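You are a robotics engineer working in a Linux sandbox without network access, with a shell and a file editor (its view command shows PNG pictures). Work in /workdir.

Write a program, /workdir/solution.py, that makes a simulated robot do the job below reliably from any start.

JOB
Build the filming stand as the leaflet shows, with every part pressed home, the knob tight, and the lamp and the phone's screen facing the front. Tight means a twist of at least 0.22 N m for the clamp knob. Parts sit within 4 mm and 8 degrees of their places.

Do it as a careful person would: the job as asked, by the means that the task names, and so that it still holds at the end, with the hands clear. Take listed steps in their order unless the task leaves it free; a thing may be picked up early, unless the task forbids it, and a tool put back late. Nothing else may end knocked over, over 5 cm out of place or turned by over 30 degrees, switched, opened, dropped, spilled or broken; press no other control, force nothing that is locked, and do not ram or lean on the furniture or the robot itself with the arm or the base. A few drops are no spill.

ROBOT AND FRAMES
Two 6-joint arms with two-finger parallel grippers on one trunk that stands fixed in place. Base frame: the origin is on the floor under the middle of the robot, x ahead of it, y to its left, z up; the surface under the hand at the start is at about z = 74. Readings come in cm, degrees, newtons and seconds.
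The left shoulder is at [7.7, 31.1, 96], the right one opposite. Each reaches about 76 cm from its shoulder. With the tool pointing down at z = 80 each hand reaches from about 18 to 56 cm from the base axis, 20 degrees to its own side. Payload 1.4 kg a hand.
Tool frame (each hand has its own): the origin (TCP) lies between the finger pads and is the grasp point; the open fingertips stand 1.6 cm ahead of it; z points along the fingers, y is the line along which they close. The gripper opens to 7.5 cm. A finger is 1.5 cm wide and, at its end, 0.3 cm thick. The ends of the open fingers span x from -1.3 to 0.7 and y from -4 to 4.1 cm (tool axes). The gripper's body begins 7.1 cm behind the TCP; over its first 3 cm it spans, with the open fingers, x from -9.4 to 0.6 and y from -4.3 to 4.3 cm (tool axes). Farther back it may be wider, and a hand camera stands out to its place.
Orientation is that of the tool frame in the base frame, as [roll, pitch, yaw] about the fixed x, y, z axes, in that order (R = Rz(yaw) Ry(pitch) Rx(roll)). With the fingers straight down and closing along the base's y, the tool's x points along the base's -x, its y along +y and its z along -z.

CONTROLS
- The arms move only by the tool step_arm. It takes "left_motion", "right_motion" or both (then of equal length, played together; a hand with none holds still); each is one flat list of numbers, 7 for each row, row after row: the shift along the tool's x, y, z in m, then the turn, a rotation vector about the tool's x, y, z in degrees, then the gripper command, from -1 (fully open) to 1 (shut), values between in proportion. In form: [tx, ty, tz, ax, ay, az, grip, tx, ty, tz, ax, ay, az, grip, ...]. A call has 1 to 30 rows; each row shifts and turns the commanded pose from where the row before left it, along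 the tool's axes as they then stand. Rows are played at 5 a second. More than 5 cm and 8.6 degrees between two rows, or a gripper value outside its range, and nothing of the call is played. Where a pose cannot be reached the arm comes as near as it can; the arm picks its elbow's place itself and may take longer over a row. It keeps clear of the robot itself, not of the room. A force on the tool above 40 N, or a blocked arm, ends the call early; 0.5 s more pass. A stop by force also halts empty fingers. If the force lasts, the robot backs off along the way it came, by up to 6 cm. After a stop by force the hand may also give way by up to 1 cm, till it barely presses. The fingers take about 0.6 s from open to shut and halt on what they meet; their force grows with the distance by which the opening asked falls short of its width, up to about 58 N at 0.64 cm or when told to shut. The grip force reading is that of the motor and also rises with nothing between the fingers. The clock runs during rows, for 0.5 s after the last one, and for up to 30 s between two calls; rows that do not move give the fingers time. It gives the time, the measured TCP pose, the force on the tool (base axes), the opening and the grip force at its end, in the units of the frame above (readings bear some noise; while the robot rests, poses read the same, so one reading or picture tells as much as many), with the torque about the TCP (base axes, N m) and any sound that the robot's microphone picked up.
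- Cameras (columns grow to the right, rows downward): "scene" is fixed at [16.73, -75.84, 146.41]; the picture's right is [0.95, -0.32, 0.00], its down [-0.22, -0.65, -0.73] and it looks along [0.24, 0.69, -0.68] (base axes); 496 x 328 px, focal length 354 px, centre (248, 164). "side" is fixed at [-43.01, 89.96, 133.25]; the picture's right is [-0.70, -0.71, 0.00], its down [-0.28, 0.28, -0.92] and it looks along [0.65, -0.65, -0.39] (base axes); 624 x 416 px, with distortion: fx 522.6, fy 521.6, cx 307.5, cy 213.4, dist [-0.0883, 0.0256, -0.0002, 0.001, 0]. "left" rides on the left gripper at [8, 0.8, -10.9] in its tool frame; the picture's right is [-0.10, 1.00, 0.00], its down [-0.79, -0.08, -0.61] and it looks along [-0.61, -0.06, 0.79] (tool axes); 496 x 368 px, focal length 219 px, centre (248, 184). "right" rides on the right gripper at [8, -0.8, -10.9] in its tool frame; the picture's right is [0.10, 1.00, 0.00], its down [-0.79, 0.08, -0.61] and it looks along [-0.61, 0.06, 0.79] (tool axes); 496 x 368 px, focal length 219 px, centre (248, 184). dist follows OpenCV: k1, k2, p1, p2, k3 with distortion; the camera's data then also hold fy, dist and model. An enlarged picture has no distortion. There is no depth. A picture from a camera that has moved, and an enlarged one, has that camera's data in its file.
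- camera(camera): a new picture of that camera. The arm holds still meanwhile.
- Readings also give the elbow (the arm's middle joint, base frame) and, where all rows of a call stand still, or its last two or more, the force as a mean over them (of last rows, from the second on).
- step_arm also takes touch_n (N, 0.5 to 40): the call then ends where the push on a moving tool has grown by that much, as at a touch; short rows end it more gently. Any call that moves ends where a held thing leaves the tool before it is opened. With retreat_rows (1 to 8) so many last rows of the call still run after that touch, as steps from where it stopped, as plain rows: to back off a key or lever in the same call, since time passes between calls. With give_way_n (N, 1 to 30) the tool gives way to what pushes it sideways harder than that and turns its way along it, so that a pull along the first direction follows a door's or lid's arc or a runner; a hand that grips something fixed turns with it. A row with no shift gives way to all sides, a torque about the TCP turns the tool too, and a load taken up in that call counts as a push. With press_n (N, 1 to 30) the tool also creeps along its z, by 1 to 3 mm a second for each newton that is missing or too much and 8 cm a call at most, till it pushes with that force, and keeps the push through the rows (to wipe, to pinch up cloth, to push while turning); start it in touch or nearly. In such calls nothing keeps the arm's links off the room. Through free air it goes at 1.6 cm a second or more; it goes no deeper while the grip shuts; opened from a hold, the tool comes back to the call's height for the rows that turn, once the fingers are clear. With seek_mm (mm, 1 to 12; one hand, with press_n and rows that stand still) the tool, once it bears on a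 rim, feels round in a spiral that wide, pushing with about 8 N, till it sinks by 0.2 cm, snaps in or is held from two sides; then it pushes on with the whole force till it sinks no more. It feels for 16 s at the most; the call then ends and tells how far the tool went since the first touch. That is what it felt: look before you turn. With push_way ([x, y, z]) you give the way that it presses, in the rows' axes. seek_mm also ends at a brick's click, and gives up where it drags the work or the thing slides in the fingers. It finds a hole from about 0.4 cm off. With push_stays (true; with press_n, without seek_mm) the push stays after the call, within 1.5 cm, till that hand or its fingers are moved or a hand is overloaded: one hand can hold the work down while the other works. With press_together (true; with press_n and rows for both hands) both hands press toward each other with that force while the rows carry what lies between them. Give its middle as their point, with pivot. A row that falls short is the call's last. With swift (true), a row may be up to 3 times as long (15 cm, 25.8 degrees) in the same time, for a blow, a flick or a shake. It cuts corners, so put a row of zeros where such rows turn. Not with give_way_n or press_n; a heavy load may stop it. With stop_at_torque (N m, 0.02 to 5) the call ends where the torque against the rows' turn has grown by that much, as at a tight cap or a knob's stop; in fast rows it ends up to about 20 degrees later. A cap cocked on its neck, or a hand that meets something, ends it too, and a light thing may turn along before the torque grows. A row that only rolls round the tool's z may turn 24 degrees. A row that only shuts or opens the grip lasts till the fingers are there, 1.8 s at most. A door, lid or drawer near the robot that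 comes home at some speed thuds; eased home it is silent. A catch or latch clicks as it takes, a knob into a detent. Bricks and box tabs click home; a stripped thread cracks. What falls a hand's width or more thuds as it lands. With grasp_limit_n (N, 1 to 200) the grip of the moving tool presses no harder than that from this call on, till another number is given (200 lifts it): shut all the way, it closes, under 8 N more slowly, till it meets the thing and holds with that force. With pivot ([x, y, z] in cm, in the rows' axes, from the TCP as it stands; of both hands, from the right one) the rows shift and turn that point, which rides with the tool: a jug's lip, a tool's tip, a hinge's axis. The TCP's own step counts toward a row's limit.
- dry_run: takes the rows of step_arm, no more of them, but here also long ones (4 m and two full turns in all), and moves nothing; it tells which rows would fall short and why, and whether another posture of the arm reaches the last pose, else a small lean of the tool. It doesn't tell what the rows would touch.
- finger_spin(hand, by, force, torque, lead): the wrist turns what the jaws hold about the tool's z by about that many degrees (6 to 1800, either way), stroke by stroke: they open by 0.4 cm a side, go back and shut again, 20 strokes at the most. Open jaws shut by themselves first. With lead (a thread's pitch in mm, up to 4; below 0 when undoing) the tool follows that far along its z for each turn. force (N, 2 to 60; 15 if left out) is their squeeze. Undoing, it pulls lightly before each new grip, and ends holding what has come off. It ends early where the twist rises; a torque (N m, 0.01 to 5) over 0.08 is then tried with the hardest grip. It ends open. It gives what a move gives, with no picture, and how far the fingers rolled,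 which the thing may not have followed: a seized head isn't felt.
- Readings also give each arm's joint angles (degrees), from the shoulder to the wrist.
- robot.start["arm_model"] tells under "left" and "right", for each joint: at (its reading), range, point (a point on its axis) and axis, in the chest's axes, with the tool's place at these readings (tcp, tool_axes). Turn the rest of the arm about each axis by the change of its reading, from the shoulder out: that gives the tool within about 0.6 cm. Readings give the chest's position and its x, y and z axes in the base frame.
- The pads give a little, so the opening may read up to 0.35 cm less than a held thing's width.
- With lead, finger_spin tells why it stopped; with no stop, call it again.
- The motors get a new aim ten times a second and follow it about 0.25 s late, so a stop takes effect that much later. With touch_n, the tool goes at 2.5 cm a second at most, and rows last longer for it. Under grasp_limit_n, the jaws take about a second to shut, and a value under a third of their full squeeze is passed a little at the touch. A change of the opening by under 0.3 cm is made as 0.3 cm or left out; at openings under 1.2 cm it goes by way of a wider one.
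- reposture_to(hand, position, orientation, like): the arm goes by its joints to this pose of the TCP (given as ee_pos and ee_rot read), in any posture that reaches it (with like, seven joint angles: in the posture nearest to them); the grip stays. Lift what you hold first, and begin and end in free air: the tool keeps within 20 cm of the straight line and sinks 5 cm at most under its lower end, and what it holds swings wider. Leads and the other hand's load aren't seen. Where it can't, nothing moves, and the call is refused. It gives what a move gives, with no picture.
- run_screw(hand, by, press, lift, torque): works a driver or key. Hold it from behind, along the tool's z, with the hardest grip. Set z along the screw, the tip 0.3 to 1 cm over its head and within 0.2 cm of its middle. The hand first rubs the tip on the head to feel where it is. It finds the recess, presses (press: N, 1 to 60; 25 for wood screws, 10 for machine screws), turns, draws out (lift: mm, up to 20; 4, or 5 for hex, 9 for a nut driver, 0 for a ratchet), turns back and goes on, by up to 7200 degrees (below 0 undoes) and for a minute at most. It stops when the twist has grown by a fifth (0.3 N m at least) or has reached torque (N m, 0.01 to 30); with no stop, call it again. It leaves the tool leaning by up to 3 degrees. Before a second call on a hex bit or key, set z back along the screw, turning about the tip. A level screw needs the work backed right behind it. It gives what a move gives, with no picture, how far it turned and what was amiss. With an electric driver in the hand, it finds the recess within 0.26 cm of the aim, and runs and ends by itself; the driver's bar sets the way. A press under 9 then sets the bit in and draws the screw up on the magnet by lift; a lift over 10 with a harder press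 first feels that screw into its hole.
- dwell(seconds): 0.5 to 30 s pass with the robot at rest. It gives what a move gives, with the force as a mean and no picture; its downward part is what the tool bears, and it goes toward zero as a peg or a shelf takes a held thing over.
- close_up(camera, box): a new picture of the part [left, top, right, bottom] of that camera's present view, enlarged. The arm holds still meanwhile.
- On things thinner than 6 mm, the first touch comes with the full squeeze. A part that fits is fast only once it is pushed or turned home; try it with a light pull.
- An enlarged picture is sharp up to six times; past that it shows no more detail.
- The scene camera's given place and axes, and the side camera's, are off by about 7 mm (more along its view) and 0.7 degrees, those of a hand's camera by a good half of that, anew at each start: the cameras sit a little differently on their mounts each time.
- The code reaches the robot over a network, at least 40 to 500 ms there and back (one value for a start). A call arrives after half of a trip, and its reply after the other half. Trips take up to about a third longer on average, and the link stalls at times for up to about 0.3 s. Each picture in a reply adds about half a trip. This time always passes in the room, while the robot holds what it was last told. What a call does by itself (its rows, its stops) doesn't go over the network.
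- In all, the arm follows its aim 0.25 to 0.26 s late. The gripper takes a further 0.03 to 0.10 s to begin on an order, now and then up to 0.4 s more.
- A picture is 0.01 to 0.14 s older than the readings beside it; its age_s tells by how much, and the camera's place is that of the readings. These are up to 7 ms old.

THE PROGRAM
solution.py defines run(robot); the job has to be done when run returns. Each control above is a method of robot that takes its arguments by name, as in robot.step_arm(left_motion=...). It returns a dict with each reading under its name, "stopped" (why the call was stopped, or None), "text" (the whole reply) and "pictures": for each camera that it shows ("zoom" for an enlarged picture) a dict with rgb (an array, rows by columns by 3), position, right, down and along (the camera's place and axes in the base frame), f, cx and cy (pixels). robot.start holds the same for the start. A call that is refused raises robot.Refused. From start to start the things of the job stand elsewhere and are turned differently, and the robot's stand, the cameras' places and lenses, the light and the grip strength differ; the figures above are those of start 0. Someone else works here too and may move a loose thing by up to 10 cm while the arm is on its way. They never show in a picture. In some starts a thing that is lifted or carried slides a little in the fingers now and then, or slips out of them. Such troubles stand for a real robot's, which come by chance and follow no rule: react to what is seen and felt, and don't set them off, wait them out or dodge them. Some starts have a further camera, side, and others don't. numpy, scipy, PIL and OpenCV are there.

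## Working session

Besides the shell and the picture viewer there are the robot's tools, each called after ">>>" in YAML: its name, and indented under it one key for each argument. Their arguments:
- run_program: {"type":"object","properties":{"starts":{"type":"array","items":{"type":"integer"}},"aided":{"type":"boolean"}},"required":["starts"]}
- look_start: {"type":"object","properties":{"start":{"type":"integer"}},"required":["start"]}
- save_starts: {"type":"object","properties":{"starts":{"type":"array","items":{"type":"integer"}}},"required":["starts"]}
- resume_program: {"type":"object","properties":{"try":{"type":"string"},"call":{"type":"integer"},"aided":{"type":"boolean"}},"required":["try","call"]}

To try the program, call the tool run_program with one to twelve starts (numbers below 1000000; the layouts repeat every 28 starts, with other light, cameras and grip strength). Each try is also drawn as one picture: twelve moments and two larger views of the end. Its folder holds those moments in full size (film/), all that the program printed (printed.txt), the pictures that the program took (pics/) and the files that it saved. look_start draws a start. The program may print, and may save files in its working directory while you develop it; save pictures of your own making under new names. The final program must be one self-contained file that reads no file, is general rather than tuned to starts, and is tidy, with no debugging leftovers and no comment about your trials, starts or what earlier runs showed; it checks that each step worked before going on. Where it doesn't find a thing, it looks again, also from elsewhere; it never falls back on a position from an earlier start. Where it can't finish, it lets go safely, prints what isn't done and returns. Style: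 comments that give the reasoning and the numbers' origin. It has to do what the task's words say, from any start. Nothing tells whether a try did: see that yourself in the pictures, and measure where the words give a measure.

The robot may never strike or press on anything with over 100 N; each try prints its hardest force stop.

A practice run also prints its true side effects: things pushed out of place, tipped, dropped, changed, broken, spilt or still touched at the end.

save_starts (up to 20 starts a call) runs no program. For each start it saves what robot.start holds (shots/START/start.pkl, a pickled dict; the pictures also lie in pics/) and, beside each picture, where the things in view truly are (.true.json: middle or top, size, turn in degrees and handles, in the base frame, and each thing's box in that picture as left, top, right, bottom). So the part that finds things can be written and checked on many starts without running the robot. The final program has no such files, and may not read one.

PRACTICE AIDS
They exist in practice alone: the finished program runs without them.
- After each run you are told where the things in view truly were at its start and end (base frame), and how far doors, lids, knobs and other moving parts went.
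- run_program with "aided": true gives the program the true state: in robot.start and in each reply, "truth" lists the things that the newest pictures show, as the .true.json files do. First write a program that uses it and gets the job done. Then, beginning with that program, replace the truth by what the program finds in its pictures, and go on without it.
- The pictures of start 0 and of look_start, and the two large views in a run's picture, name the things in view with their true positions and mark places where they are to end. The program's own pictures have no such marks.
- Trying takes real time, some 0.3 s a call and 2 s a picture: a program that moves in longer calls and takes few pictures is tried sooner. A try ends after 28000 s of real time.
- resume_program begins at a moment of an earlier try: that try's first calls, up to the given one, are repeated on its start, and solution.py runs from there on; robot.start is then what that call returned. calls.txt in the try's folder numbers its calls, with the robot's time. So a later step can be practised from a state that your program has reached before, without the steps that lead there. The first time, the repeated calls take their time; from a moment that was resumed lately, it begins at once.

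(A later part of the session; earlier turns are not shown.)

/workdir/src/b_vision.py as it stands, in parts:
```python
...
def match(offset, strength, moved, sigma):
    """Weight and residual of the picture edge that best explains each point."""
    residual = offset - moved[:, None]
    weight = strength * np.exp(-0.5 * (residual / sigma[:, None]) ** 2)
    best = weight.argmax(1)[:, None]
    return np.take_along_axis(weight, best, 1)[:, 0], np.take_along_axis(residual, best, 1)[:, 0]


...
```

```bash
cd /workdir && cat src/i_search.py
```

```text
from h_plan import *

# --------------------------------------------------------------------------------------
# Finding things wherever and however they lie. Poses are guessed by laying a model edge on
# an edge in a picture, judged by edges and colours in all views, and the best are fitted.
# --------------------------------------------------------------------------------------
# Hue and its half-width, least and most saturation, least and most brightness, with the bench top as
# grey of brightness 1. The ranges hold nine tenths of what each colour shows in light, shade and glare.
COLOURS = {"black": (0, 180, 0, 0.3, 0, 0.68), "dark": (0, 180, 0, 0.15, 0.15, 0.83), "mat": (0, 180, 0, 0.12, 0.7, 1.2),
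           "metal": (0, 180, 0, 0.3, 0.5, 9), "light": (0, 180, 0, 0.28, 0.35, 9), "white": (0, 180, 0, 0.14, 1.15, 9),
           "red": (2, 7, 0.3, 1, 0.25, 9), "orange": (24, 4, 0.62, 1, 0.3, 9), "yellow": (40, 4, 0.5, 1, 0.35, 9),
           "blue": (221, 12, 0.3, 1, 0.25, 9), "purple": (290, 45, 0.18, 1, 0.2, 9), "wood": (30, 5, 0.3, 0.58, 0.35, 9),
           "hole": (0, 180, 0.2, 1, 0, 0.9), "led": (0, 180, 0, 0.55, 1.0, 9), "phone": (0, 180, 0, 1, 0, 1.1),
           "bench": (0, 180, 0, 0.3, 0.65, 1.6)}
SUPPORTS = (WORK_BOARD, PHONE_BLOCK, PHONE_IN_BLOCK, PARTS_BLOCK, BASE)  # flat things that others may lie on
# The holes in which parts stand: 2.2 cm deep for the column, 1.4 for a peg, 1.7 for the phone.
PEG_HOLES = [(PHONE_BLOCK, shift(1.8, 0, 0.8) @ turn(Z, 90)), (PARTS_BLOCK, shift(3, 0, 0.8)), (PARTS_BLOCK, shift(-3, -6, 0.8))]
HOLES = {COLUMN: [(PARTS_BLOCK, shift(-3, 7))], PHONE: [(PHONE_BLOCK, shift(-2, 0, 0.45) @ turn(Z, 90))],
         CRADLE: PEG_HOLES, LAMP: PEG_HOLES, MICROPHONE: PEG_HOLES}
# Things whose front and back have one outline: the colour of the back, and points on it.
BACKS = {PHONE: ("purple", [(x, 0.45, z) for x in range(-6, 7, 2) for z in (3.5, 5, 6)]),
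         LAMP: ("black", [(x, 1.0, z) for x in range(-2, 3) for z in (3.2, 4.3, 5.4)])}
DIRECTIONS = np.array([(math.sqrt(1 - z * z) * math.cos(2.4 * k), math.sqrt(1 - z * z) * math.sin(2.4 * k), z)
                       for k, z in enumerate(np.linspace(-0.992, 0.992, 128))])


def likeness(hsv, ranges):
    """1 within a colour's ranges, falling to 0 outside."""
    hue, half, least_s, most_s, least_v, most_v = np.moveaxis(np.asarray(ranges, np.float32), -1, 0)
    off = np.abs((hsv[..., 0] * np.float32(1.5) - hue + 180) % 360 - 180)
    s, v = hsv[..., 1] / np.float32(250), hsv[..., 2] / np.float32(80)
    excess = np.max([(off - half) / 5, (least_s - s) / 0.1, (s - most_s) / 0.1, (least_v - v) / 0.2, (v - most_v) / 0.2], 0)
    return np.clip(1 - excess, 0, 1)


class Looks:
    """For each direction from which a kind is seen: some points on its edges, on its faces and just outside it."""

    def __init__(self, kind):
        shape, rows = kind.shape, []
        points, normals, colours = surface(shape.solids, shape.reach / 7)
        inner = np.minimum(cKDTree(shape.point).query(points)[0] / 0.25, 1) ** 2
        ranges = np.array([COLOURS[colour] for colour in colours])
        for direction in DIRECTIONS:
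            eye = shape.middle + 9000 * direction
            edge, along, out, _ = shape.outline(eye, 1 + len(shape.point) // 400)
            halo = edge + 0.9 * out
            halo = halo[~shape.hides(halo - 50 * direction, eye) & out.any(1)]
            i = np.linspace(0, len(edge) - 1, 56).astype(int)
            area = (0.01 + inner) * np.maximum(normals @ direction, 0) * ~shape.hides(points + 0.02 * normals, eye)
            j = np.searchsorted(np.cumsum(area), (np.arange(24) + 0.5) / 24 * area.sum())
            rows.append((edge[i], along[i], np.r_[points[j], halo[np.linspace(0, len(halo) - 1, 16).astype(int)]],
                         np.r_[ranges[j], [COLOURS["bench"]] * 16]))
        self.edges, self.along, self.faces, self.ranges = (np.array(column, np.float32) for column in zip(*rows))
        self.keys = [c for c in sorted(set(colours)) if np.mean(colours == c) > 0.15 and c != "phone"]


looks = functools.lru_cache(None)(Looks)


class Clues:
    """A view's edges and colours, and the part of it that the robot and the known things account for."""

    def __init__(self, view, bench):
        self.view = view
        image = view.smooth(0.8)
        gx, gy = (cv2.Sobel(image, cv2.CV_32F, *order, scale=0.25) for order in ((1, 0), (0, 1)))
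        size = np.hypot(gx, gy)
        gx, gy = (np.take_along_axis(g, size.argmax(2)[..., None], 2)[..., 0] for g in (gx, gy))
        floor = 2.5 * np.percentile(size.max(2), 35) + 0.04 * image.mean(2)
        edges = cv2.Canny(np.int16(100 * gx / floor), np.int16(100 * gy / floor), 60, 110, L2gradient=True) > 0
        # The direction of an edge is averaged over some pixels, as twice its angle.
        doubled = cv2.GaussianBlur(np.dstack([gx * gx - gy * gy, 2 * gx * gy]), (0, 0), 1.5)
        angle = (np.arctan2(doubled[..., 1], doubled[..., 0]) / 2 + math.pi / 2) % math.pi
        self.pixels, self.angles = np.argwhere(edges)[:, ::-1], angle[edges]
        # nearness[k]: pixels to the next edge that runs within 17 degrees of k eighths of a half turn.
        self.nearness = np.array([np.minimum(cv2.distanceTransform(
            np.uint8(~(edges & (np.abs((angle * 8 / math.pi - k + 4) % 8 - 4) < 0.75))), cv2.DIST_L2, 3), 255)
            for k in range(8)], np.uint8)
        self.explain(bench.standing())
        grid = np.mgrid[:view.size[0]:6, :view.size[1]:6].reshape(2, -1).T
        ground = view.ground(grid, BOARD)
        grid = grid[bench.on_table(ground) & self.bare[grid[:, 1], grid[:, 0]] & ~TRUNK.hides(ground, view.camera[:3, 3])]
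        # Colours are taken against the bench top's grey. That is a little above the median, for most parts are darker.
        # A view that shows little of the bench goes by the camera's last one.
        if len(grid) > 1000 or view.name not in bench.greys:
            bench.greys[view.name] = np.percentile(image[grid[:, 1], grid[:, 0]] if len(grid) > 20 else image.reshape(-1, 3), 60, axis=0)
        self.hsv = np.uint8(np.minimum(cv2.cvtColor(image / bench.greys[view.name], cv2.COLOR_RGB2HSV) * (1 / 1.5, 250, 80), 255))

    def explain(self, things):
        view = self.view
        view.camera = view.eye.T
        known, filled = np.zeros((2, *view.size[::-1]), np.uint8)

        def fill(mask, shape, T):
            for solid in shape.solids:
                corners = apply(T, solid.corners)
                if (apply(inv(view.camera), corners)[:, 2] > 0).any():
                    cv2.fillConvexPoly(mask, cv2.convexHull(np.int32(view.project(corners).round())), 1)

        for shape, T in view.covers:
            fill(known, shape, view.camera @ T)
        for centre, radius in view.balls:
            depth = apply(inv(view.camera), centre)[2]
            if depth > radius:
                cv2.circle(known, np.int32(view.project(centre)).tolist(), int(view.f * radius / depth), 1, -1)
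        for thing in things:
            if thing.kind is not WORK_BOARD:
                fill(filled if thing.kind in SUPPORTS else known, thing.kind.body, thing.T)
            if thing.kind in SUPPORTS:
                points, along, _, _ = thing.kind.shape.outline(apply(inv(thing.T), view.camera[:3, 3]), 2)
                ends = apply(thing.T, points[:, None] + along[:, None] * thing.kind.shape.step * np.array([[-1], [1]]))
                cv2.polylines(known, np.int32(view.project(ends).round()), False, 1)
        self.open = cv2.dilate(known, np.ones((5, 5), np.uint8)) == 0
        self.open[[0, -1]] = self.open[:, [0, -1]] = False
        self.bare = self.open & (filled == 0)

    def at(self, pixels):
        pixels = np.clip(np.rint(pixels), 0, self.view.size - 1).astype(int)
        return pixels[..., 1], pixels[..., 0]

    def judge(self, kind, poses, tolerance):
        """For each pose: the matched and the open share of its edges, of its faces and of its surroundings."""
        view, look = self.view, looks(kind)
        T = (inv(view.camera) @ poses).astype(np.float32)
        middle = apply(T, kind.shape.middle[None])[:, 0]
        seen = np.argmin(np.einsum("nij,ni->nj", T[:, :3, :3], middle) @ DIRECTIONS.T, 1)
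        points, along, faces = apply(T, look.edges[seen]), look.along[seen] @ np.swapaxes(T[:, :3, :3], 1, 2), apply(T, look.faces[seen])
        depth = np.maximum(points[..., 2:], 1)
        flat = points[..., :2] / depth
        run = along[..., :2] - flat * along[..., 2:]
        at = self.at(flat * view.f + view.centre)
        off = self.nearness[(np.rint(np.arctan2(run[..., 1], run[..., 0]) * (8 / math.pi)).astype(int) % 8, *at)]
        edges, edges_open = np.exp(-0.5 * (off / (1 + tolerance * view.f / depth[..., 0])) ** 2), self.open[at]
        at = self.at(faces[..., :2] / np.maximum(faces[..., 2:], 1) * view.f + view.centre)
        colours = likeness(self.hsv[at], look.ranges[seen])
        terms = (edges, edges_open), (colours[:, :24], self.open[at][:, :24]), (colours[:, 24:], self.bare[at][:, 24:])
        return np.array([[(value * counts).mean(1), counts.mean(1)] for value, counts in terms])

    def guess(self, kind, bench, level):
        """Poses in which one of the kind's level edges lies on an open edge beside one of its colours."""
        view, look = self.view, looks(kind)
        if kind is LEAFLET:
            # It is full of edges; but it stands behind the board and faces the robot.
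            return np.array([bench.board.T @ shift(x, y) @ turn(Z, yaw) @ kind.rests[0]
                             for x, y, yaw in RANDOM.uniform((-25, 24, -15), (25, 44, 15), (2500, 3))])
        seeds = np.flatnonzero(self.open[self.at(self.pixels)] & bench.on_table(view.ground(self.pixels, BOARD + 1)))
        across = np.c_[-np.sin(self.angles[seeds]), np.cos(self.angles[seeds])]
        beside = self.hsv[self.at(self.pixels[seeds] + np.multiply.outer((-3, 3), across))]
        seeds = seeds[np.max([likeness(beside, COLOURS[key]) for key in look.keys], (0, 1), initial=0) > 0.7]
        if len(seeds) < 15:
            return np.zeros((0, 4, 4))
        seeds = RANDOM.choice(seeds, min(6 * len(seeds), 12000 if kind.shape.reach > 20 else 3500))
        pixels, angles = self.pixels[seeds], self.angles[seeds]
        # The first rest is the most common one. Now and then a small thing leans on another.
        poses = np.array(kind.rests)[RANDOM.integers(len(kind.rests), size=len(seeds)) * (RANDOM.random(len(seeds)) < 0.7)]
        leans = RANDOM.uniform(-0.6, 0.6, len(seeds)) * (RANDOM.random(len(seeds)) < 0.25) * (kind.shape.reach < 8.5)
        poses[:, :3] = rotations(leans[:, None] * np.eye(3)[RANDOM.integers(2, size=len(seeds))]) @ poses[:, :3]
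        poses[:, 2, 3] -= apply(poses, kind.body.corners)[..., 2].min(1)
        side = RANDOM.choice(np.flatnonzero(DIRECTIONS[:, 2] > 0.5), len(seeds))
        seen = np.argmax(np.einsum("nij,ni->nj", poses[:, :3, :3], DIRECTIONS[side]) @ DIRECTIONS.T, 1)
        along = look.along[seen] @ np.swapaxes(poses[:, :3, :3], 1, 2)
        rows, which = np.arange(len(seeds)), (RANDOM.random(along.shape[:2]) * (np.abs(along[..., 2]) < 0.3)).argmax(1)
        point, along = apply(poses, look.edges[seen, which][:, None])[:, 0], along[rows, which]
        height = level(view.ground(pixels, BOARD + point[:, 2])) + point[:, 2]
        spot = view.ground(pixels, height)
        run = view.ground(pixels + np.c_[np.cos(angles), np.sin(angles)], height) - spot
        yaw = np.arctan2(run[:, 1], run[:, 0]) - np.arctan2(along[:, 1], along[:, 0]) + math.pi * RANDOM.integers(2, size=len(seeds))
        motion = np.tile(np.eye(4), (len(seeds), 1, 1))
        motion[:, :3, :3] = rotations(np.outer(yaw, Z))
        motion[:, :3, 3] = spot - apply(motion, point[:, None])[:, 0]
        return motion @ poses


class Search:
    """A search for things in some views."""

    def __init__(self, bench, views, tumbled=False):
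        self.bench, self.tumbled, self.clues = bench, tumbled, [Clues(view, bench) for view in views]
        self._map_heights()

    def _map_heights(self):
        """Heights of what a thing may lie on, on a grid of 0.25 cm; each is shrunk by one cell."""
        self.heights = np.full((480, 720), TABLE, np.float32)
        solids = [apply(t.T, solid.corners) for t in self.bench.standing() if t.kind is not LEAFLET for solid in t.kind.body.solids]
        for corners in sorted(solids, key=lambda corners: corners[:, 2].max()):
            # Nothing lies on what is as narrow and tall as the stand or the phone.
            if corners[:, 2].max() < BOARD + 4:
                cv2.fillConvexPoly(self.heights, cv2.convexHull(np.int32(4 * corners[:, [1, 0]] + (360.5, 0.5))), corners[:, 2].max())
        self.heights = cv2.erode(self.heights, np.ones((3, 3), np.uint8))

    def level(self, points):
        cells = np.clip(np.rint(4 * points[..., :2] + (0, 360)), 0, (479, 719)).astype(int)
        return self.heights[cells[..., 0], cells[..., 1]]

    def dropped(self, kind, poses):
        probes = apply(poses, kind.probes[:120])
        poses = poses.copy()
        poses[:, 2, 3] += (self.level(probes) - probes[..., 2]).max(1)
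        return poses

    def odds(self, kind, poses):
        """Unless it has fallen, a thing needs more evidence for lying otherwise than steadily or standing in a hole."""
        return np.where((np.abs(poses[:, 2, 2] - kind.rests[0][2, 2]) < 0.5) | (poses[:, 2, 2] > 0.9) | self.tumbled, 1, 0.7)

    def matches(self, kind, poses, tolerance, clues=None):
        """For each pose: how well its edges match, and how well its colours do. What no view shows matches poorly."""
        sums = np.tile(np.array([[[0.06], [0.3]], [[0.06], [0.3]], [[0.06], [0.1]]]), len(poses))
        middles = apply(poses, kind.shape.middle[None])[:, 0]
        for clue in clues or self.clues:
            view = clue.view
            margin = kind.shape.reach * view.f / np.linalg.norm(middles - view.camera[:3, 3], axis=1)
            near = np.flatnonzero(view.holds(view.project(middles), -0.7 * margin[:, None]))
            if len(near):
                sums[..., near] += clue.judge(kind, poses[near], tolerance)
        edges, colours, halo = sums[:, 0] / sums[:, 1]
        return edges, (0.2 + 0.8 * colours) * (0.3 + 0.7 * halo)

    def judge(self, kind, poses, tolerance, clues=None):
        return np.prod(self.matches(kind, poses, tolerance, clues), 0) * self.odds(kind, poses)

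    def unlike(self, kind, poses, scores, count):
        """The best few poses that differ from each other."""
        order, chosen = np.argsort(-scores), []
        marks = kind.shape.middle + 0.6 * np.diag(kind.shape.high - kind.shape.middle)
        places = apply(poses[order], marks)
        while len(order) and len(chosen) < count:
            chosen.append(order[0])
            twins = apply(poses[order[0]] @ kind.symmetries, marks)
            far = np.linalg.norm(places[:, None] - twins, axis=-1).max(2).min(1) > 0.4 + 0.15 * kind.shape.reach
            order, places = order[far], places[far]
        return poses[chosen]

    def flattened(self, kind, T):
        """A pose laid flat in the nearest of the kind's ways to rest, and the angle that this takes."""
        ups = (np.array(kind.rests)[:, None] @ kind.symmetries)[..., 2, :3].reshape(-1, 3) @ T[:3, :3].T
        flat = about(apply(T, kind.shape.middle), swing(ups[ups[:, 2].argmax()], Z)) @ T
        return self.dropped(kind, flat[None])[0], apart(T, flat)[1]

    def refine(self, kind, poses, lean):
        """Let each pose creep toward a better match, leaning too if it may."""
        reach, middle = kind.shape.reach, kind.shape.middle
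        for scale in (1.0, 0.8, 0.6, 0.4, 0.25):
            step = scale * (0.25 + 0.04 * reach)
            trials = np.repeat(poses, 40, 0)
            noise = RANDOM.normal(size=(len(trials), 5)) * (RANDOM.random((len(trials), 5)) < 0.6)
            noise[::40] = 0
            centres = apply(trials, middle[None])[:, 0] + step * noise[:, :3] * (1, 1, 0)
            trials[:, :3, :3] = rotations(noise[:, [3, 4, 2]] * (0.15 * scale * lean, 0.15 * scale * lean, step / reach)) @ trials[:, :3, :3]
            trials[:, :3, 3] = centres - trials[:, :3, :3] @ middle
            trials = self.dropped(kind, trials)
            scores = self.judge(kind, trials, 0.6 * step).reshape(-1, 40)
            poses = trials.reshape(-1, 40, 4, 4)[np.arange(len(poses)), scores.argmax(1)]
        return poses, scores.max(1)

    def showing(self, kind, T, share=0.25):
        """The views that hold a good part of a thing at a pose, the sharpest first."""
        probes = apply(T, kind.probes)
        views = [(clue.view, clue.view.holds(clue.view.project(probes)).mean()) for clue in self.clues]
        views.sort(key=lambda pair: -pair[1] ** 2 * pair[0].f / norm(pair[0].camera[:3, 3] - T[:3, 3]))
        return [view for view, part in views if part > share]

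    def best(self, kind, *hints):
        """The likeliest pose of one more thing of this kind, as a fit with a score; hints are tried as well."""
        self._map_heights()
        tolerance, guesses = 0.15 + 0.03 * kind.shape.reach, []
        for clue in self.clues:
            clue.explain(self.bench.standing())
            # The phone can only stand in its slot, unless it has fallen.
            poses = clue.guess(kind, self.bench, self.level) if kind is not PHONE or self.tumbled else ()
            if len(poses):
                guesses += list(poses[np.argsort(-self.judge(kind, poses, tolerance, [clue]))[:150]])
        poses = [block.T @ hole @ turn(Z, angle) for holder, hole in HOLES.get(kind, []) for block in self.bench.all(holder)
                 for angle in range(0, 90 if kind is PHONE else 360 // kind.turns, 90)]
        if poses:
            poses = list(self.unlike(kind, np.array(poses), self.judge(kind, np.array(poses), tolerance), 2))
        results = [self.weigh(kind, T, 1) for T in poses + list(hints)]
        if guesses:
            guesses, leans = self.dropped(kind, np.array(guesses)), kind not in SUPPORTS and kind is not LEAFLET
            guesses = self.unlike(kind, guesses, self.judge(kind, guesses, tolerance), 12)
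            for lean in range(1 + leans):
                leaders = self.unlike(kind, *self.refine(kind, guesses, lean), 2)
                # A thing turned end for end or on its back has much the same outline, so these are tried too.
                flips = [about(kind.shape.middle, turn(axis, 180)) for axis in (X, Y, Z)]
                flips = [T for T in leaders[0] @ np.array(flips)
                         if kind is not LEAFLET and max(rest[2, :3] @ T[2, :3] for rest in kind.rests) > 0.8]
                for T in self.unlike(kind, *self.refine(kind, np.array([*leaders, *flips]), lean), 3):
                    results.append(self.weigh(kind, T, 4 if lean else 0.7))
                    # Leaning takes more evidence where nothing known props the thing up.
                    flat, angle = self.flattened(kind, results[-1].T)
                    laid = self.dropped(kind, results[-1].T[None])[0]
                    if lean and apply(laid, kind.shape.middle)[2] > apply(flat, kind.shape.middle)[2] - 0.05:
                        results[-1].score *= 0.72
        best = max(results, key=lambda result: result.score, default=Fit(None, None, None, 0, 0))
        # It is clear how the thing lies unless another way to lie at that place fits nearly as well.
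        rivals = [r.score for r in results if norm(np.ptp(apply(np.array([r.T, best.T]), kind.shape.middle[None]), axis=0)) < 3
                  and min(apart(r.T, best.T @ S)[1] for S in kind.symmetries) > 25]
        best.clear = best.score > 1.25 * max(rivals, default=0) and (kind not in BACKS or self.facing(kind, best.T) > 0.08)
        return best

    def weigh(self, kind, T, lean):
        """Fit a pose, which may lean by some degrees, and score it. Each view may be 1 mm out, so each has its own say."""
        views, items, hiders = self.showing(kind, T, 0.1)[:5], [(kind.shape, np.eye(4))], self.bench.hiders()
        if kind in BACKS and self.facing(kind, T) < 0:
            T = T @ turn(Z, 180)
        play = 0.2 + 0.02 * kind.shape.reach
        result = fit(views, items, T, spread(play, play, play, lean, lean, 3), hiders)
        singles = [fit([view], items, result.T, spread(0.1, 0.1, 0.1, 0.4, 0.4, 0.4), hiders, rounds=2) for view in views]
        support = sum(f.support * f.count for f in singles) / (10 + sum(f.count for f in singles))
        # Colour has already picked the candidates; between them, edges tell best.
        (edges,), (look,) = self.matches(kind, result.T[None], 0.1)
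        result.score = support * edges ** 2 * math.sqrt(look) * self.odds(kind, result.T[None])[0]
        return result

    def facing(self, kind, T):
        """Above 0 if the views show the back's colour on the back rather than on the front."""
        colour, back = BACKS[kind]
        evidence, hiders = 0.0, self.bench.hiders(*self.bench.all(kind))
        for clue, side in itertools.product(self.clues, (1, -1)):
            points = apply(T, np.array(back) * (1, side, 1))
            squarely = max(0, side * T[:3, 1] @ unit(clue.view.camera[:3, 3] - points.mean(0)) - 0.15)
            alike = likeness(clue.hsv[clue.at(clue.view.project(points))], COLOURS[colour])
            evidence += side * squarely * np.mean((alike - 0.45) * clue.view.unhidden(points, hiders))
        return evidence

    def admit(self, views):
        """Take in the views whose cameras can be placed by the known things; returns the others."""
        def landmarks(view):
            view.camera = view.eye.T
            return [t for t in self.bench.standing() if t.kind is WORK_BOARD
                    or view.holds(view.project(apply(t.T, t.kind.probes)), -30).mean() > 0.15]

        left = []
        for view in sorted(views, key=lambda view: -sum(t.kind.shape.reach for t in landmarks(view))):
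            clue, things = Clues(view, self.bench), landmarks(view)
            if self.place_camera(clue, things):
                self.clues.append(clue)
                for thing in things:
                    self.bench.observe(view, thing, 0.42)
            else:
                left.append(view)
        return left

    def place_camera(self, clue, things):
        """A camera may be some cm and degrees off: seek the motion of all known things that fits its picture."""
        bench, view = self.bench, clue.view
        clue.explain([])
        centre = shift(*view.ground(view.size / 2, BOARD))
        H = min(things, key=lambda t: norm(t.middle - centre[:3, 3])).jacobian(centre[:3, 3]) - view.eye.jacobian(centre[:3, 3])
        floor = spread(0.2, 0.2, 0.3, 0.6, 0.6, 0.4)
        prior = bench.belief.covariance(H) + floor
        doubt, root = math.sqrt(prior[0, 0] + prior[1, 1]), np.linalg.cholesky(prior)
        leaders = np.zeros((1, 6))
        for scale, count, keep in ((1.3, 2000, 12), (0.4, 800, 6), (0.15, 400, 3), (0.07, 200, 1)):
            trials = leaders[np.arange(count) % len(leaders)] + scale * RANDOM.standard_normal((count, 6)) * (np.arange(count) >= keep)[:, None]
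            motions = np.tile(centre, (count, 1, 1))
            motions[:, :3, :3] = rotations(trials @ root[3:].T)
            motions[:, :3, 3] += trials @ root[:3].T
            score = -0.02 * (trials ** 2).sum(1)
            for thing in things:
                terms = clue.judge(thing.kind, motions @ inv(centre) @ thing.T, 0.1 + 0.25 * scale * doubt)
                score += 2 * (terms[0, 0] - 0.3 * terms[0, 1]) + terms[1, 0] - 0.6 * terms[1, 1]
            leaders, start = trials[np.argsort(-score)[:keep]], motions[score.argmax()]
        result = fit([view], [(t.kind.shape, inv(centre) @ t.T) for t in things], centre, prior, start=start, rounds=4, wide=False)
        if result.support > 0.42:
            bench.believe(H, centre, prior, result, floor)
        return result.support > 0.42 or doubt < 0.6

    def collect(self, kinds, least):
        """Seek things of these kinds; returns the kinds that were not found.

        The large ones come first, for parts lie on them, and the leaflet has pictures of parts. Then
        the best fit is always believed first, so that no weak one covers another thing.
        """
        missing = []
        for large in (True, False):
            wanted, fits = [kind for kind in kinds if (kind in SUPPORTS or kind is LEAFLET) == large], {}
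            while wanted:
                for kind in wanted:
                    fits[kind] = fits.get(kind) or self.best(PHONE_IN_BLOCK if kind is PHONE_BLOCK else kind)
                kind = max(wanted, key=lambda k: fits[k].score)
                if fits[kind].score < least:
                    break
                wanted.remove(kind)
                thing = self.adopt(kind, fits.pop(kind))
                fits = {k: f for k, f in fits.items()
                        if not f.score or thing.kind.body.distance(apply(inv(thing.T) @ f.T, k.probes)).min() > 0.3}
            missing += wanted
        return missing

    def settled(self, kind, T):
        """A fitted pose laid on what is under it, flat if it nearly is, and how far that may be out."""
        laid, angle = self.flattened(kind, T)
        flat = kind in SUPPORTS or angle < 3.5
        if not flat:
            laid = self.dropped(kind, T[None])[0]
        if kind in SUPPORTS:
            return laid, spread(2, 2, 0.03, 0.1, 0.1, 3)
        # What would have to be lifted far for that stands in a hole.
        if laid[2, 3] > T[2, 3] + 0.9:
            return T, spread(2, 2, 0.3, 5, 5, 5)
        return laid, spread(2, 2, 0.1, 2, 2, 5) if flat else spread(2, 2, 0.1 + 0.03 * kind.shape.reach, 5, 5, 5)

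    def adopt(self, kind, result, thing=None):
        """Believe a fit: tie the thing to the camera that shows it best, then let the other views check it."""
        bench, views = self.bench, self.showing(kind, result.T)
        T, cov = self.settled(kind, result.T)
        if thing is None:
            thing = Thing(kind, bench.room, T, cov)
            bench.things.append(thing)
        thing.reset(bench.room, T, cov)
        thing.sure = result.clear and result.score > 0.38
        for view in views[:1]:
            H = thing.jacobian(T[:3, 3]) - view.eye.jacobian(T[:3, 3])
            bench.belief.update(H, inv(result.cov), inv(result.cov) @ between(T, result.T), spread(0.06, 0.06, 0.1, 0.5, 0.5, 0.4))
        for view in views[1:5]:
            bench.observe(view, thing)
        return thing


def find_board(clue):
    """The board's edges are faint, but all round them its grey is bluer and darker than the table's beige."""
    view, along = clue.view, (np.arange(14) + 0.5) / 7 - 1
    rims = [[(42 * a, s * (17.5 + out), 0) for a in along] for out in (-1.2, 1.2) for s in (1, -1)]
    ends = [[(s * (42 + out), 17.5 * a, 0) for a in along] for out in (-1.2, 1.2) for s in (1, -1)]
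    pairs = np.concatenate([np.reshape(rims, (2, -1, 3)), np.reshape(ends, (2, -1, 3))], 1)
    # A plan of the table in cells of 0.5 cm, from x = -20 and y = -90.
    pixels = view.project(np.dstack([*np.mgrid[-20:110:0.5, -90:90:0.5], np.full((260, 360), BOARD - 0.3)]))
    plan = np.log(view.sample(pixels, 1.0) + 5)
    blue, light = plan[..., 2] - plan[..., 0], np.where(clue.open[clue.at(pixels)], plan[..., 1], np.nan)
    x, y = (np.ravel(cells)[:, None] for cells in np.mgrid[90:180, 110:250])
    best = 0.0, None
    for yaw in np.arange(-110, -69.9, 1.25):
        inside, outside = ((x + dx, y + dy) for dx, dy, _ in np.rint(2 * apply(turn(Z, yaw), pairs)).astype(int).transpose(0, 2, 1))
        bluer, darker = blue[inside] - blue[outside], light[outside] - light[inside]
        score = ((bluer > 0.05) & (bluer < 0.3) & (darker > 0.03) & (darker < 0.45)).mean(1)
        near = score > score.max() - 0.03
        if score.max() > best[0]:
            best = score.max(), shift(np.median(x[near]) / 2 - 20, np.median(y[near]) / 2 - 90, TABLE) @ turn(Z, yaw)
    return best
```

```bash
cd /workdir && cat > l3 <<'E'
#!/usr/bin/env python3
# l3 run-prefix|start : one line per step
import sys,glob,re
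def folders(a):
    g=sorted(glob.glob(f'/workdir/runs/*_start{a}'))
    return g[-1:] if g and not a.startswith('0') and not a.endswith('_') else sorted(glob.glob(f'/workdir/runs/{a}*'))
for a in sys.argv[1:]:
  for d in folders(a):
    out=[d.split('/')[-1]+':']
    taps=0
    for l in open(d+'/log.txt'):
        m=re.match(r'\s*\[(\d+) t=(\d+) cpu=(\d+)\] (STEP|SAYS|SEEK|WRONG|PUT|GRASP|left high|push snap) ?(.*)',l)
        if 'tap[' in l: taps+=1;continue
        if 'Traceback' in l: out.append('TRACEBACK')
        if not m: continue
        if taps: out.append(f't{taps}');taps=0
        n,t,c,k,r=m.groups()
        if k=='STEP': out.append(f'|{r.strip().split()[-1][:6] if "arm" not in r else r[:4]}@{n}')
        elif k=='SAYS': out.append(f'<<{n} {r.replace("Trying again: ","")}>>')
        elif k=='WRONG': out.append('WRONG '+r.split("{")[0])
        elif k=='GRASP': out.append('L' if ' left ' in r else 'R')
        elif k=='left high': out.append('h'+r.split()[0]) if abs(float(r.split()[0]))>.2 else 0
        elif k=='push snap': out.append('nosnap') if 'False' in r else 0
        else: out.append(k)
    print(' '.join(out),f't={t}')
E
chmod +x l3; ./l3 042_; ./l2 74 "STEP over" "settle\|cands\|^    " 150 | grep -v "^ o.*\(sleeve\|arm\|column\|base\|knob\)" | head -60
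```

```text
042_start68: |base@179 L PUT L <<203 the base is not where it was.>> |base@206 L |remote@225 R t1 |column@254 R L t1 |sleeve@309 L t2 |shor@355 L t2 |sleeve@401 L t1 h0.22 |long@436 L t1 |sleeve@480 L t1 |medi@519 SEEK <<577 no medium arm is to be seen.>> |medi@578 SEEK <<637 no medium arm is to be seen.>> |medi@638 SEEK <<697 no medium arm is to be seen.>> |medi@698 SEEK <<757 no medium arm is to be seen.>> |medi@758 SEEK <<817 no medium arm is to be seen.>> |medi@818 SEEK <<876 no medium arm is to be seen.>> <<876 Giving up: six tries have failed. Not done: medium arm, clamp knob, cradle, lamp, microphone, phone, windscreen>> t=2177
042_start70: |base@70 L <<80 the medium arm is not where it was.>> |base@83 L PUT L PUT R L |remote@152 R t1 |column@189 R L t2 |sleeve@251 L t1 |shor@296 L t1 |sleeve@330 L t1 |long@365 L t2 |sleeve@415 L t2 |medi@461 L t1 |knob@489 L t10 h0.85 |cradle@674 R t1 h0.33 L nosnap |lamp@750 R PUT R L t1 h0.29 |microp@858 R L t1 |phone@942 R t1 h0.83 L nosnap h1.39 <<1024 the phone does not go home.>> |phone@1027 |windsc@1030 R L t1 h0.93 L <<1111 the windscreen is not where it was.>> |windsc@1114 h0.99 L <<1119 the windscreen is not where it was.>> |afresh@1122 L PUT R PUT R PUT R PUT R L t1 |over@1270 WRONG []  <<1280 The stand is built and checked.>> t=2373
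042_start74: |base@111 L PUT L |remote@150 L t1 |column@187 R t1 |sleeve@237 L t1 |shor@277 L t1 |sleeve@321 L t1 |long@364 L t1 |sleeve@416 L t1 |medi@461 L t1 |knob@510 L t1 h0.74 |cradle@690 R L t1 nosnap h0.33 L h0.22 |lamp@790 R L t1 |microp@876 R L t1 |phone@954 SEEK <<1022 the phone is nowhere to be seen.>> |phone@1023 SEEK R t5 h0.72 L nosnap |windsc@1174 R L t24 <<1384 the windscreen does not go in.>> |windsc@1386 t18 |over@1518 WRONG [12]  |phone@1528 h1.20 L nosnap |over@1554 WRONG [12]  |phone@1566 h1.08 L nosnap |over@1587 WRONG [0, 12]  <<1599 Giving up: some parts do not stay as they should. Not done: shutter remote, phone>> t=2609
runs/042_start74
[1518 t=2440 cpu=179] STEP over
 o281 [1520] shutter remote sup .71 n 8 d [.09 -.04 -.07 -.04 .01 .12] true [33.0, 5.6, 76.7] yaw -89.0 tilt 0 est-true [.06 .23 .05]
 o281 [1520] cradle sup .45 n 82 d [-.03 . .02 .02 -.07 -.06] true [30.9, 12.5, 90.1] yaw 93.0 tilt 0 est-true [-.07 .14 .16]
 o281 [1520] lamp sup .69 n 80 d [-.03 -.01 .01 . -.06 -.11] true [39.0, 1.0, 88.0] yaw -87.0 tilt 0 est-true [.21 .26 -.02]
 o281 [1520] microphone sup .43 n 9 d [-.01 .02 .04 -.03 -. -.02] true [38.8, 20.0, 83.9] yaw 2.0 tilt 0 est-true [-.19 .35 .13]
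 o281 [1520] phone sup .42 n 103 d [.12 -.07 .05 .12 .98 -.2] true [30.9, 12.4, 94.6] yaw -86.0 tilt 6 est-true [-.09 .29 -.44]
 o281 [1520] windscreen sup .57 n 32 d [.02 .03 -.09 -.05 -.06 -.08] true [38.8, 20.0, 86.1] yaw -27.0 tilt 0 est-true [-.19 .33 .13]
 o282 [1521] shutter remote sup .70 n 20 d [.12 -.01 .19 -1.85 -5.3 -.57] true [33.0, 5.6, 76.7] yaw -89.0 tilt 0 est-true [.07 .28 .34]
 o282 [1521] cradle sup .52 n 206 d [-.03 .03 .07 -.02 -.07 -.1] true [30.9, 12.5, 90.1] yaw 93.0 tilt 0 est-true [-.07 .14 .17]
 o282 [1521] lamp sup .68 n 157 d [-.08 .05 .11 -. -.03 -.23] true [39.0, 1.0, 88.0] yaw -87.0 tilt 0 est-true [.21 .25 -.01]
 o282 [1521] microphone sup .67 n 16 d [-.08 .04 .17 -.06 -.03 -.03] true [38.8, 20.0, 83.9] yaw 2.0 tilt 0 est-true [-.19 .36 .12]
 o282 [1521] phone sup .61 n 162 d [. .17 -1.17 -3.99 3.93 .39] true [30.9, 12.4, 94.6] yaw -86.0 tilt 6 est-true [.18 .66 -1.74]
 o282 [1521] windscreen sup .62 n 46 d [-.05 .01 .06 .2 .07 -.01] true [38.8, 20.0, 86.1] yaw -27.0 tilt 0 est-true [-.21 .32 .13]
 o283 [1524] shutter remote sup .82 n 22 d [.05 .06 -.45 3.41 .53 1.02] true [33.0, 5.6, 76.7] yaw -89.0 tilt 0 est-true [.12 .24 .18]
 o283 [1524] cradle sup .55 n 73 d [-.03 -.05 .08 .02 -.2 .07] true [30.9, 12.5, 90.1] yaw 93.0 tilt 0 est-true [-.07 .14 .17]
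 o283 [1524] lamp sup .79 n 84 d [-.01 -. .09 -.07 -. .03] true [39.0, 1.0, 88.0] yaw -87.0 tilt 0 est-true [.21 .25 -.01]
 o283 [1524] microphone sup .37 n 10 d [-.01 -.01 -. -. -. .01] true [38.8, 20.0, 83.9] yaw 2.0 tilt 0 est-true [-.19 .35 .12]
 o283 [1524] phone sup .61 n 129 d [-.08 .05 .19 .13 -1.59 .07] true [30.9, 12.4, 94.6] yaw -86.0 tilt 6 est-true [.09 .68 -1.47]
 o283 [1524] windscreen sup .74 n 30 d [.01 -.01 -.08 .04 .1 -.04] true [38.8, 20.0, 86.1] yaw -27.0 tilt 0 est-true [-.2 .31 .1]
 o284 [1525] shutter remote sup .93 n 35 d [-.02 -. -.59 -.65 2.91 -.29] true [33.0, 5.6, 76.7] yaw -89.0 tilt 0 est-true [.13 .26 -.35]
 o284 [1525] cradle sup .67 n 121 d [.02 -.01 .02 .01 -.27 .05] true [30.9, 12.5, 90.1] yaw 93.0 tilt 0 est-true [-.07 .14 .17]
 o284 [1525] lamp sup .79 n 144 d [-.02 -.02 .15 -.05 .04 .04] true [39.0, 1.0, 88.0] yaw -87.0 tilt 0 est-true [.21 .25 -.01]
 o284 [1525] microphone sup .59 n 24 d [-.06 -.08 .11 .02 -.05 .] true [38.8, 20.0, 83.9] yaw 2.0 tilt 0 est-true [-.19 .36 .12]
 o284 [1525] phone sup .65 n 255 d [.1 .01 -1.03 -2.93 -1.27 -.03] true [30.9, 12.4, 94.6] yaw -86.0 tilt 6 est-true [.09 .85 -2.47]
 o284 [1525] windscreen sup .75 n 59 d [-.01 -.06 .02 -.04 .04 -.2] true [38.8, 20.0, 86.1] yaw -27.0 tilt 0 est-true [-.2 .31 .09]
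 o285 [1527] shutter remote sup .96 n 8 d [-.03 -.01 -.16 -.3 .44 -.27] true [33.0, 5.6, 76.7] yaw -89.0 tilt 0 est-true [.88 .06 -.48]
 o285 [1527] cradle sup .74 n 125 d [-.07 .02 -.03 .19 -.39 -.3] true [30.9, 12.5, 90.1] yaw 93.0 tilt 0 est-true [-.07 .08 .16]
 o285 [1527] lamp sup .53 n 93 d [-.06 -.05 -.06 .14 -.17 -.3] true [39.0, 1.0, 88.0] yaw -87.0 tilt 0 est-true [.25 .17 -.01]
 o285 [1527] microphone sup .00 n 0 d [. . . . . .] true [38.8, 20.0, 83.9] yaw 2.0 tilt 0 est-true [-.22 .27 .12]
 o285 [1527] phone sup .19 n 156 d [-.01 .06 .04 .36 .1 -.03] true [30.9, 12.4, 94.6] yaw -86.0 tilt 6 est-true [.09 .74 -2.45]
 o285 [1527] windscreen sup .00 n 0 d [. . . . . .] true [38.8, 20.0, 86.1] yaw -27.0 tilt 0 est-true [-.22 .23 .09]
 o286 [1528] shutter remote sup .92 n 20 d [.1 -.12 -.1 -3.13 .13 -.64] true [33.0, 5.6, 76.7] yaw -89.0 tilt 0 est-true [.17 .09 -.17]
 o286 [1528] cradle sup .79 n 165 d [.07 .01 -.13 .05 -.42 -.04] true [30.9, 12.5, 90.1] yaw 93.0 tilt 0 est-true [-.11 .02 .16]
 o286 [1528] lamp sup .60 n 237 d [-.12 .03 .03 . -.05 -.09] true [39.0, 1.0, 88.0] yaw -87.0 tilt 0 est-true [.21 .14 -.02]
 o286 [1528] microphone sup .00 n 0 d [. . . . . .] true [38.8, 20.0, 83.9] yaw 2.0 tilt 0 est-true [-.24 .24 .12]
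 o286 [1528] phone sup .62 n 290 d [-.09 . 2.32 .17 -.2 -2.29] true [30.9, 12.4, 94.6] yaw -86.0 tilt 6 est-true [.01 .71 -.18]
 o286 [1528] windscreen sup .00 n 0 d [. . . . . .] true [38.8, 20.0, 86.1] yaw -27.0 tilt 0 est-true [-.25 .2 .09]
[1528 t=2463 cpu=183] WRONG [12] {'shutt': np.float64(-.1), 'colum': np.float64(0.1), 'sleev': np.float64(0.0), 'short': np.float64(0.0), 'long ': np.
CHECKPOINT 1528 phone
[1528 t=2463 cpu=183] STEP phone 
 o287 [1532] shutter remote sup .57 n 18 d [.07 -.03 .05 -.03 -.41 .26] true [33.0, 5.6, 76.7] yaw -89.0 tilt 0 est-true [.16 .11 -.15]
 o287 [1532] cradle sup .59 n 222 d [-.02 .02 .02 . -.09 -.13] true [30.9, 12.5, 90.1] yaw 93.0 tilt 0 est-true [-.05 .13 .16]
 o287 [1532] lamp sup .69 n 157 d [-.07 .03 .07 -.01 -.06 -.24] true [39.0, 1.0, 88.0] yaw -87.0 tilt 0 est-true [.23 .26 -.02]
 o287 [1532] microphone sup .68 n 13 d [-.04 -.01 .08 .01 -.01 .04] true [38.8, 20.0, 83.9] yaw 2.0 tilt 0 est-true [-.18 .36 .12]
 o287 [1532] windscreen sup .59 n 56 d [-.05 .01 .09 .08 .08 -.05] true [38.8, 20.0, 86.1] yaw -27.0 tilt 0 est-true [-.19 .32 .09]
 o288 [1533] phone sup .71 n 188 d [-.17 -.22 1.19 -4.16 1.38 .94] true [30.9, 12.4, 94.6] yaw -86.0 tilt 6 est-true [-.17 .26 .46]
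 [1533 t=2478 cpu=184] left high 1.20 true [30.9, 12.4, 94.6] yaw -86.0 tilt 6 est-true [-.17 .26 .46]
[1533 t=2478 cpu=184] GRASP phone left cost 1.2 slant 14 at [30.7 12.7 95.1] grip [-.12 . 6.09]
 o289 [1535] phone sup .69 n 165 d [.1 -.18 -.53 -.69 .01 -.82] true [30.9, 12.4, 94.6] yaw -86.0 tilt 6 est-true [-.06 .21 .14]
 width .83 want .9 off [.03 .03 .09 .32 -.32 .49]
 [1550 t=2503 cpu=184] push snap False lever .3
 o290 [1553] shutter remote sup .00 n 0 d [. . . . . .] true [33.0, 5.6, 76.7] yaw -89.0 tilt 0 est-true [.19 .17 -.14]
 o290 [1553] cradle sup .54 n 118 d [.04 -.08 -.15 .04 .09 .08] true [30.9, 12.5, 90.1] yaw 93.0 tilt 0 est-true [-.02 .1 .16]
 o290 [1553] lamp sup .71 n 117 d [-.01 -.03 -.02 .03 -.04 -.06] true [39.1, 1.0, 88.0] yaw -87.0 tilt 0 est-true [.16 .22 -.02]
 o290 [1553] microphone sup .00 n 0 d [. . . . . .] true [38.8, 20.0, 83.9] yaw 2.0 tilt 0 est-true [-.15 .33 .12]
 o290 [1553] windscreen sup .59 n 8 d [.01 . -.01 .06 .04 -.01] true [38.8, 20.0, 86.1] yaw -27.0 tilt 0 est-true [-.16 .29 .09]
 o291 [1554] phone sup .61 n 195 d [.09 .05 .04 .15 -.8 .13] true [30.9, 12.4, 94.6] yaw -86.0 tilt 6 est-true [-.02 .18 -.73]
 [1554 t=2506 cpu=185] left high .01 true [30.9, 12.4, 94.6] yaw -86.0 tilt 6 est-true [-.02 .18 -.73]
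CHECKPOINT 1554 over
```

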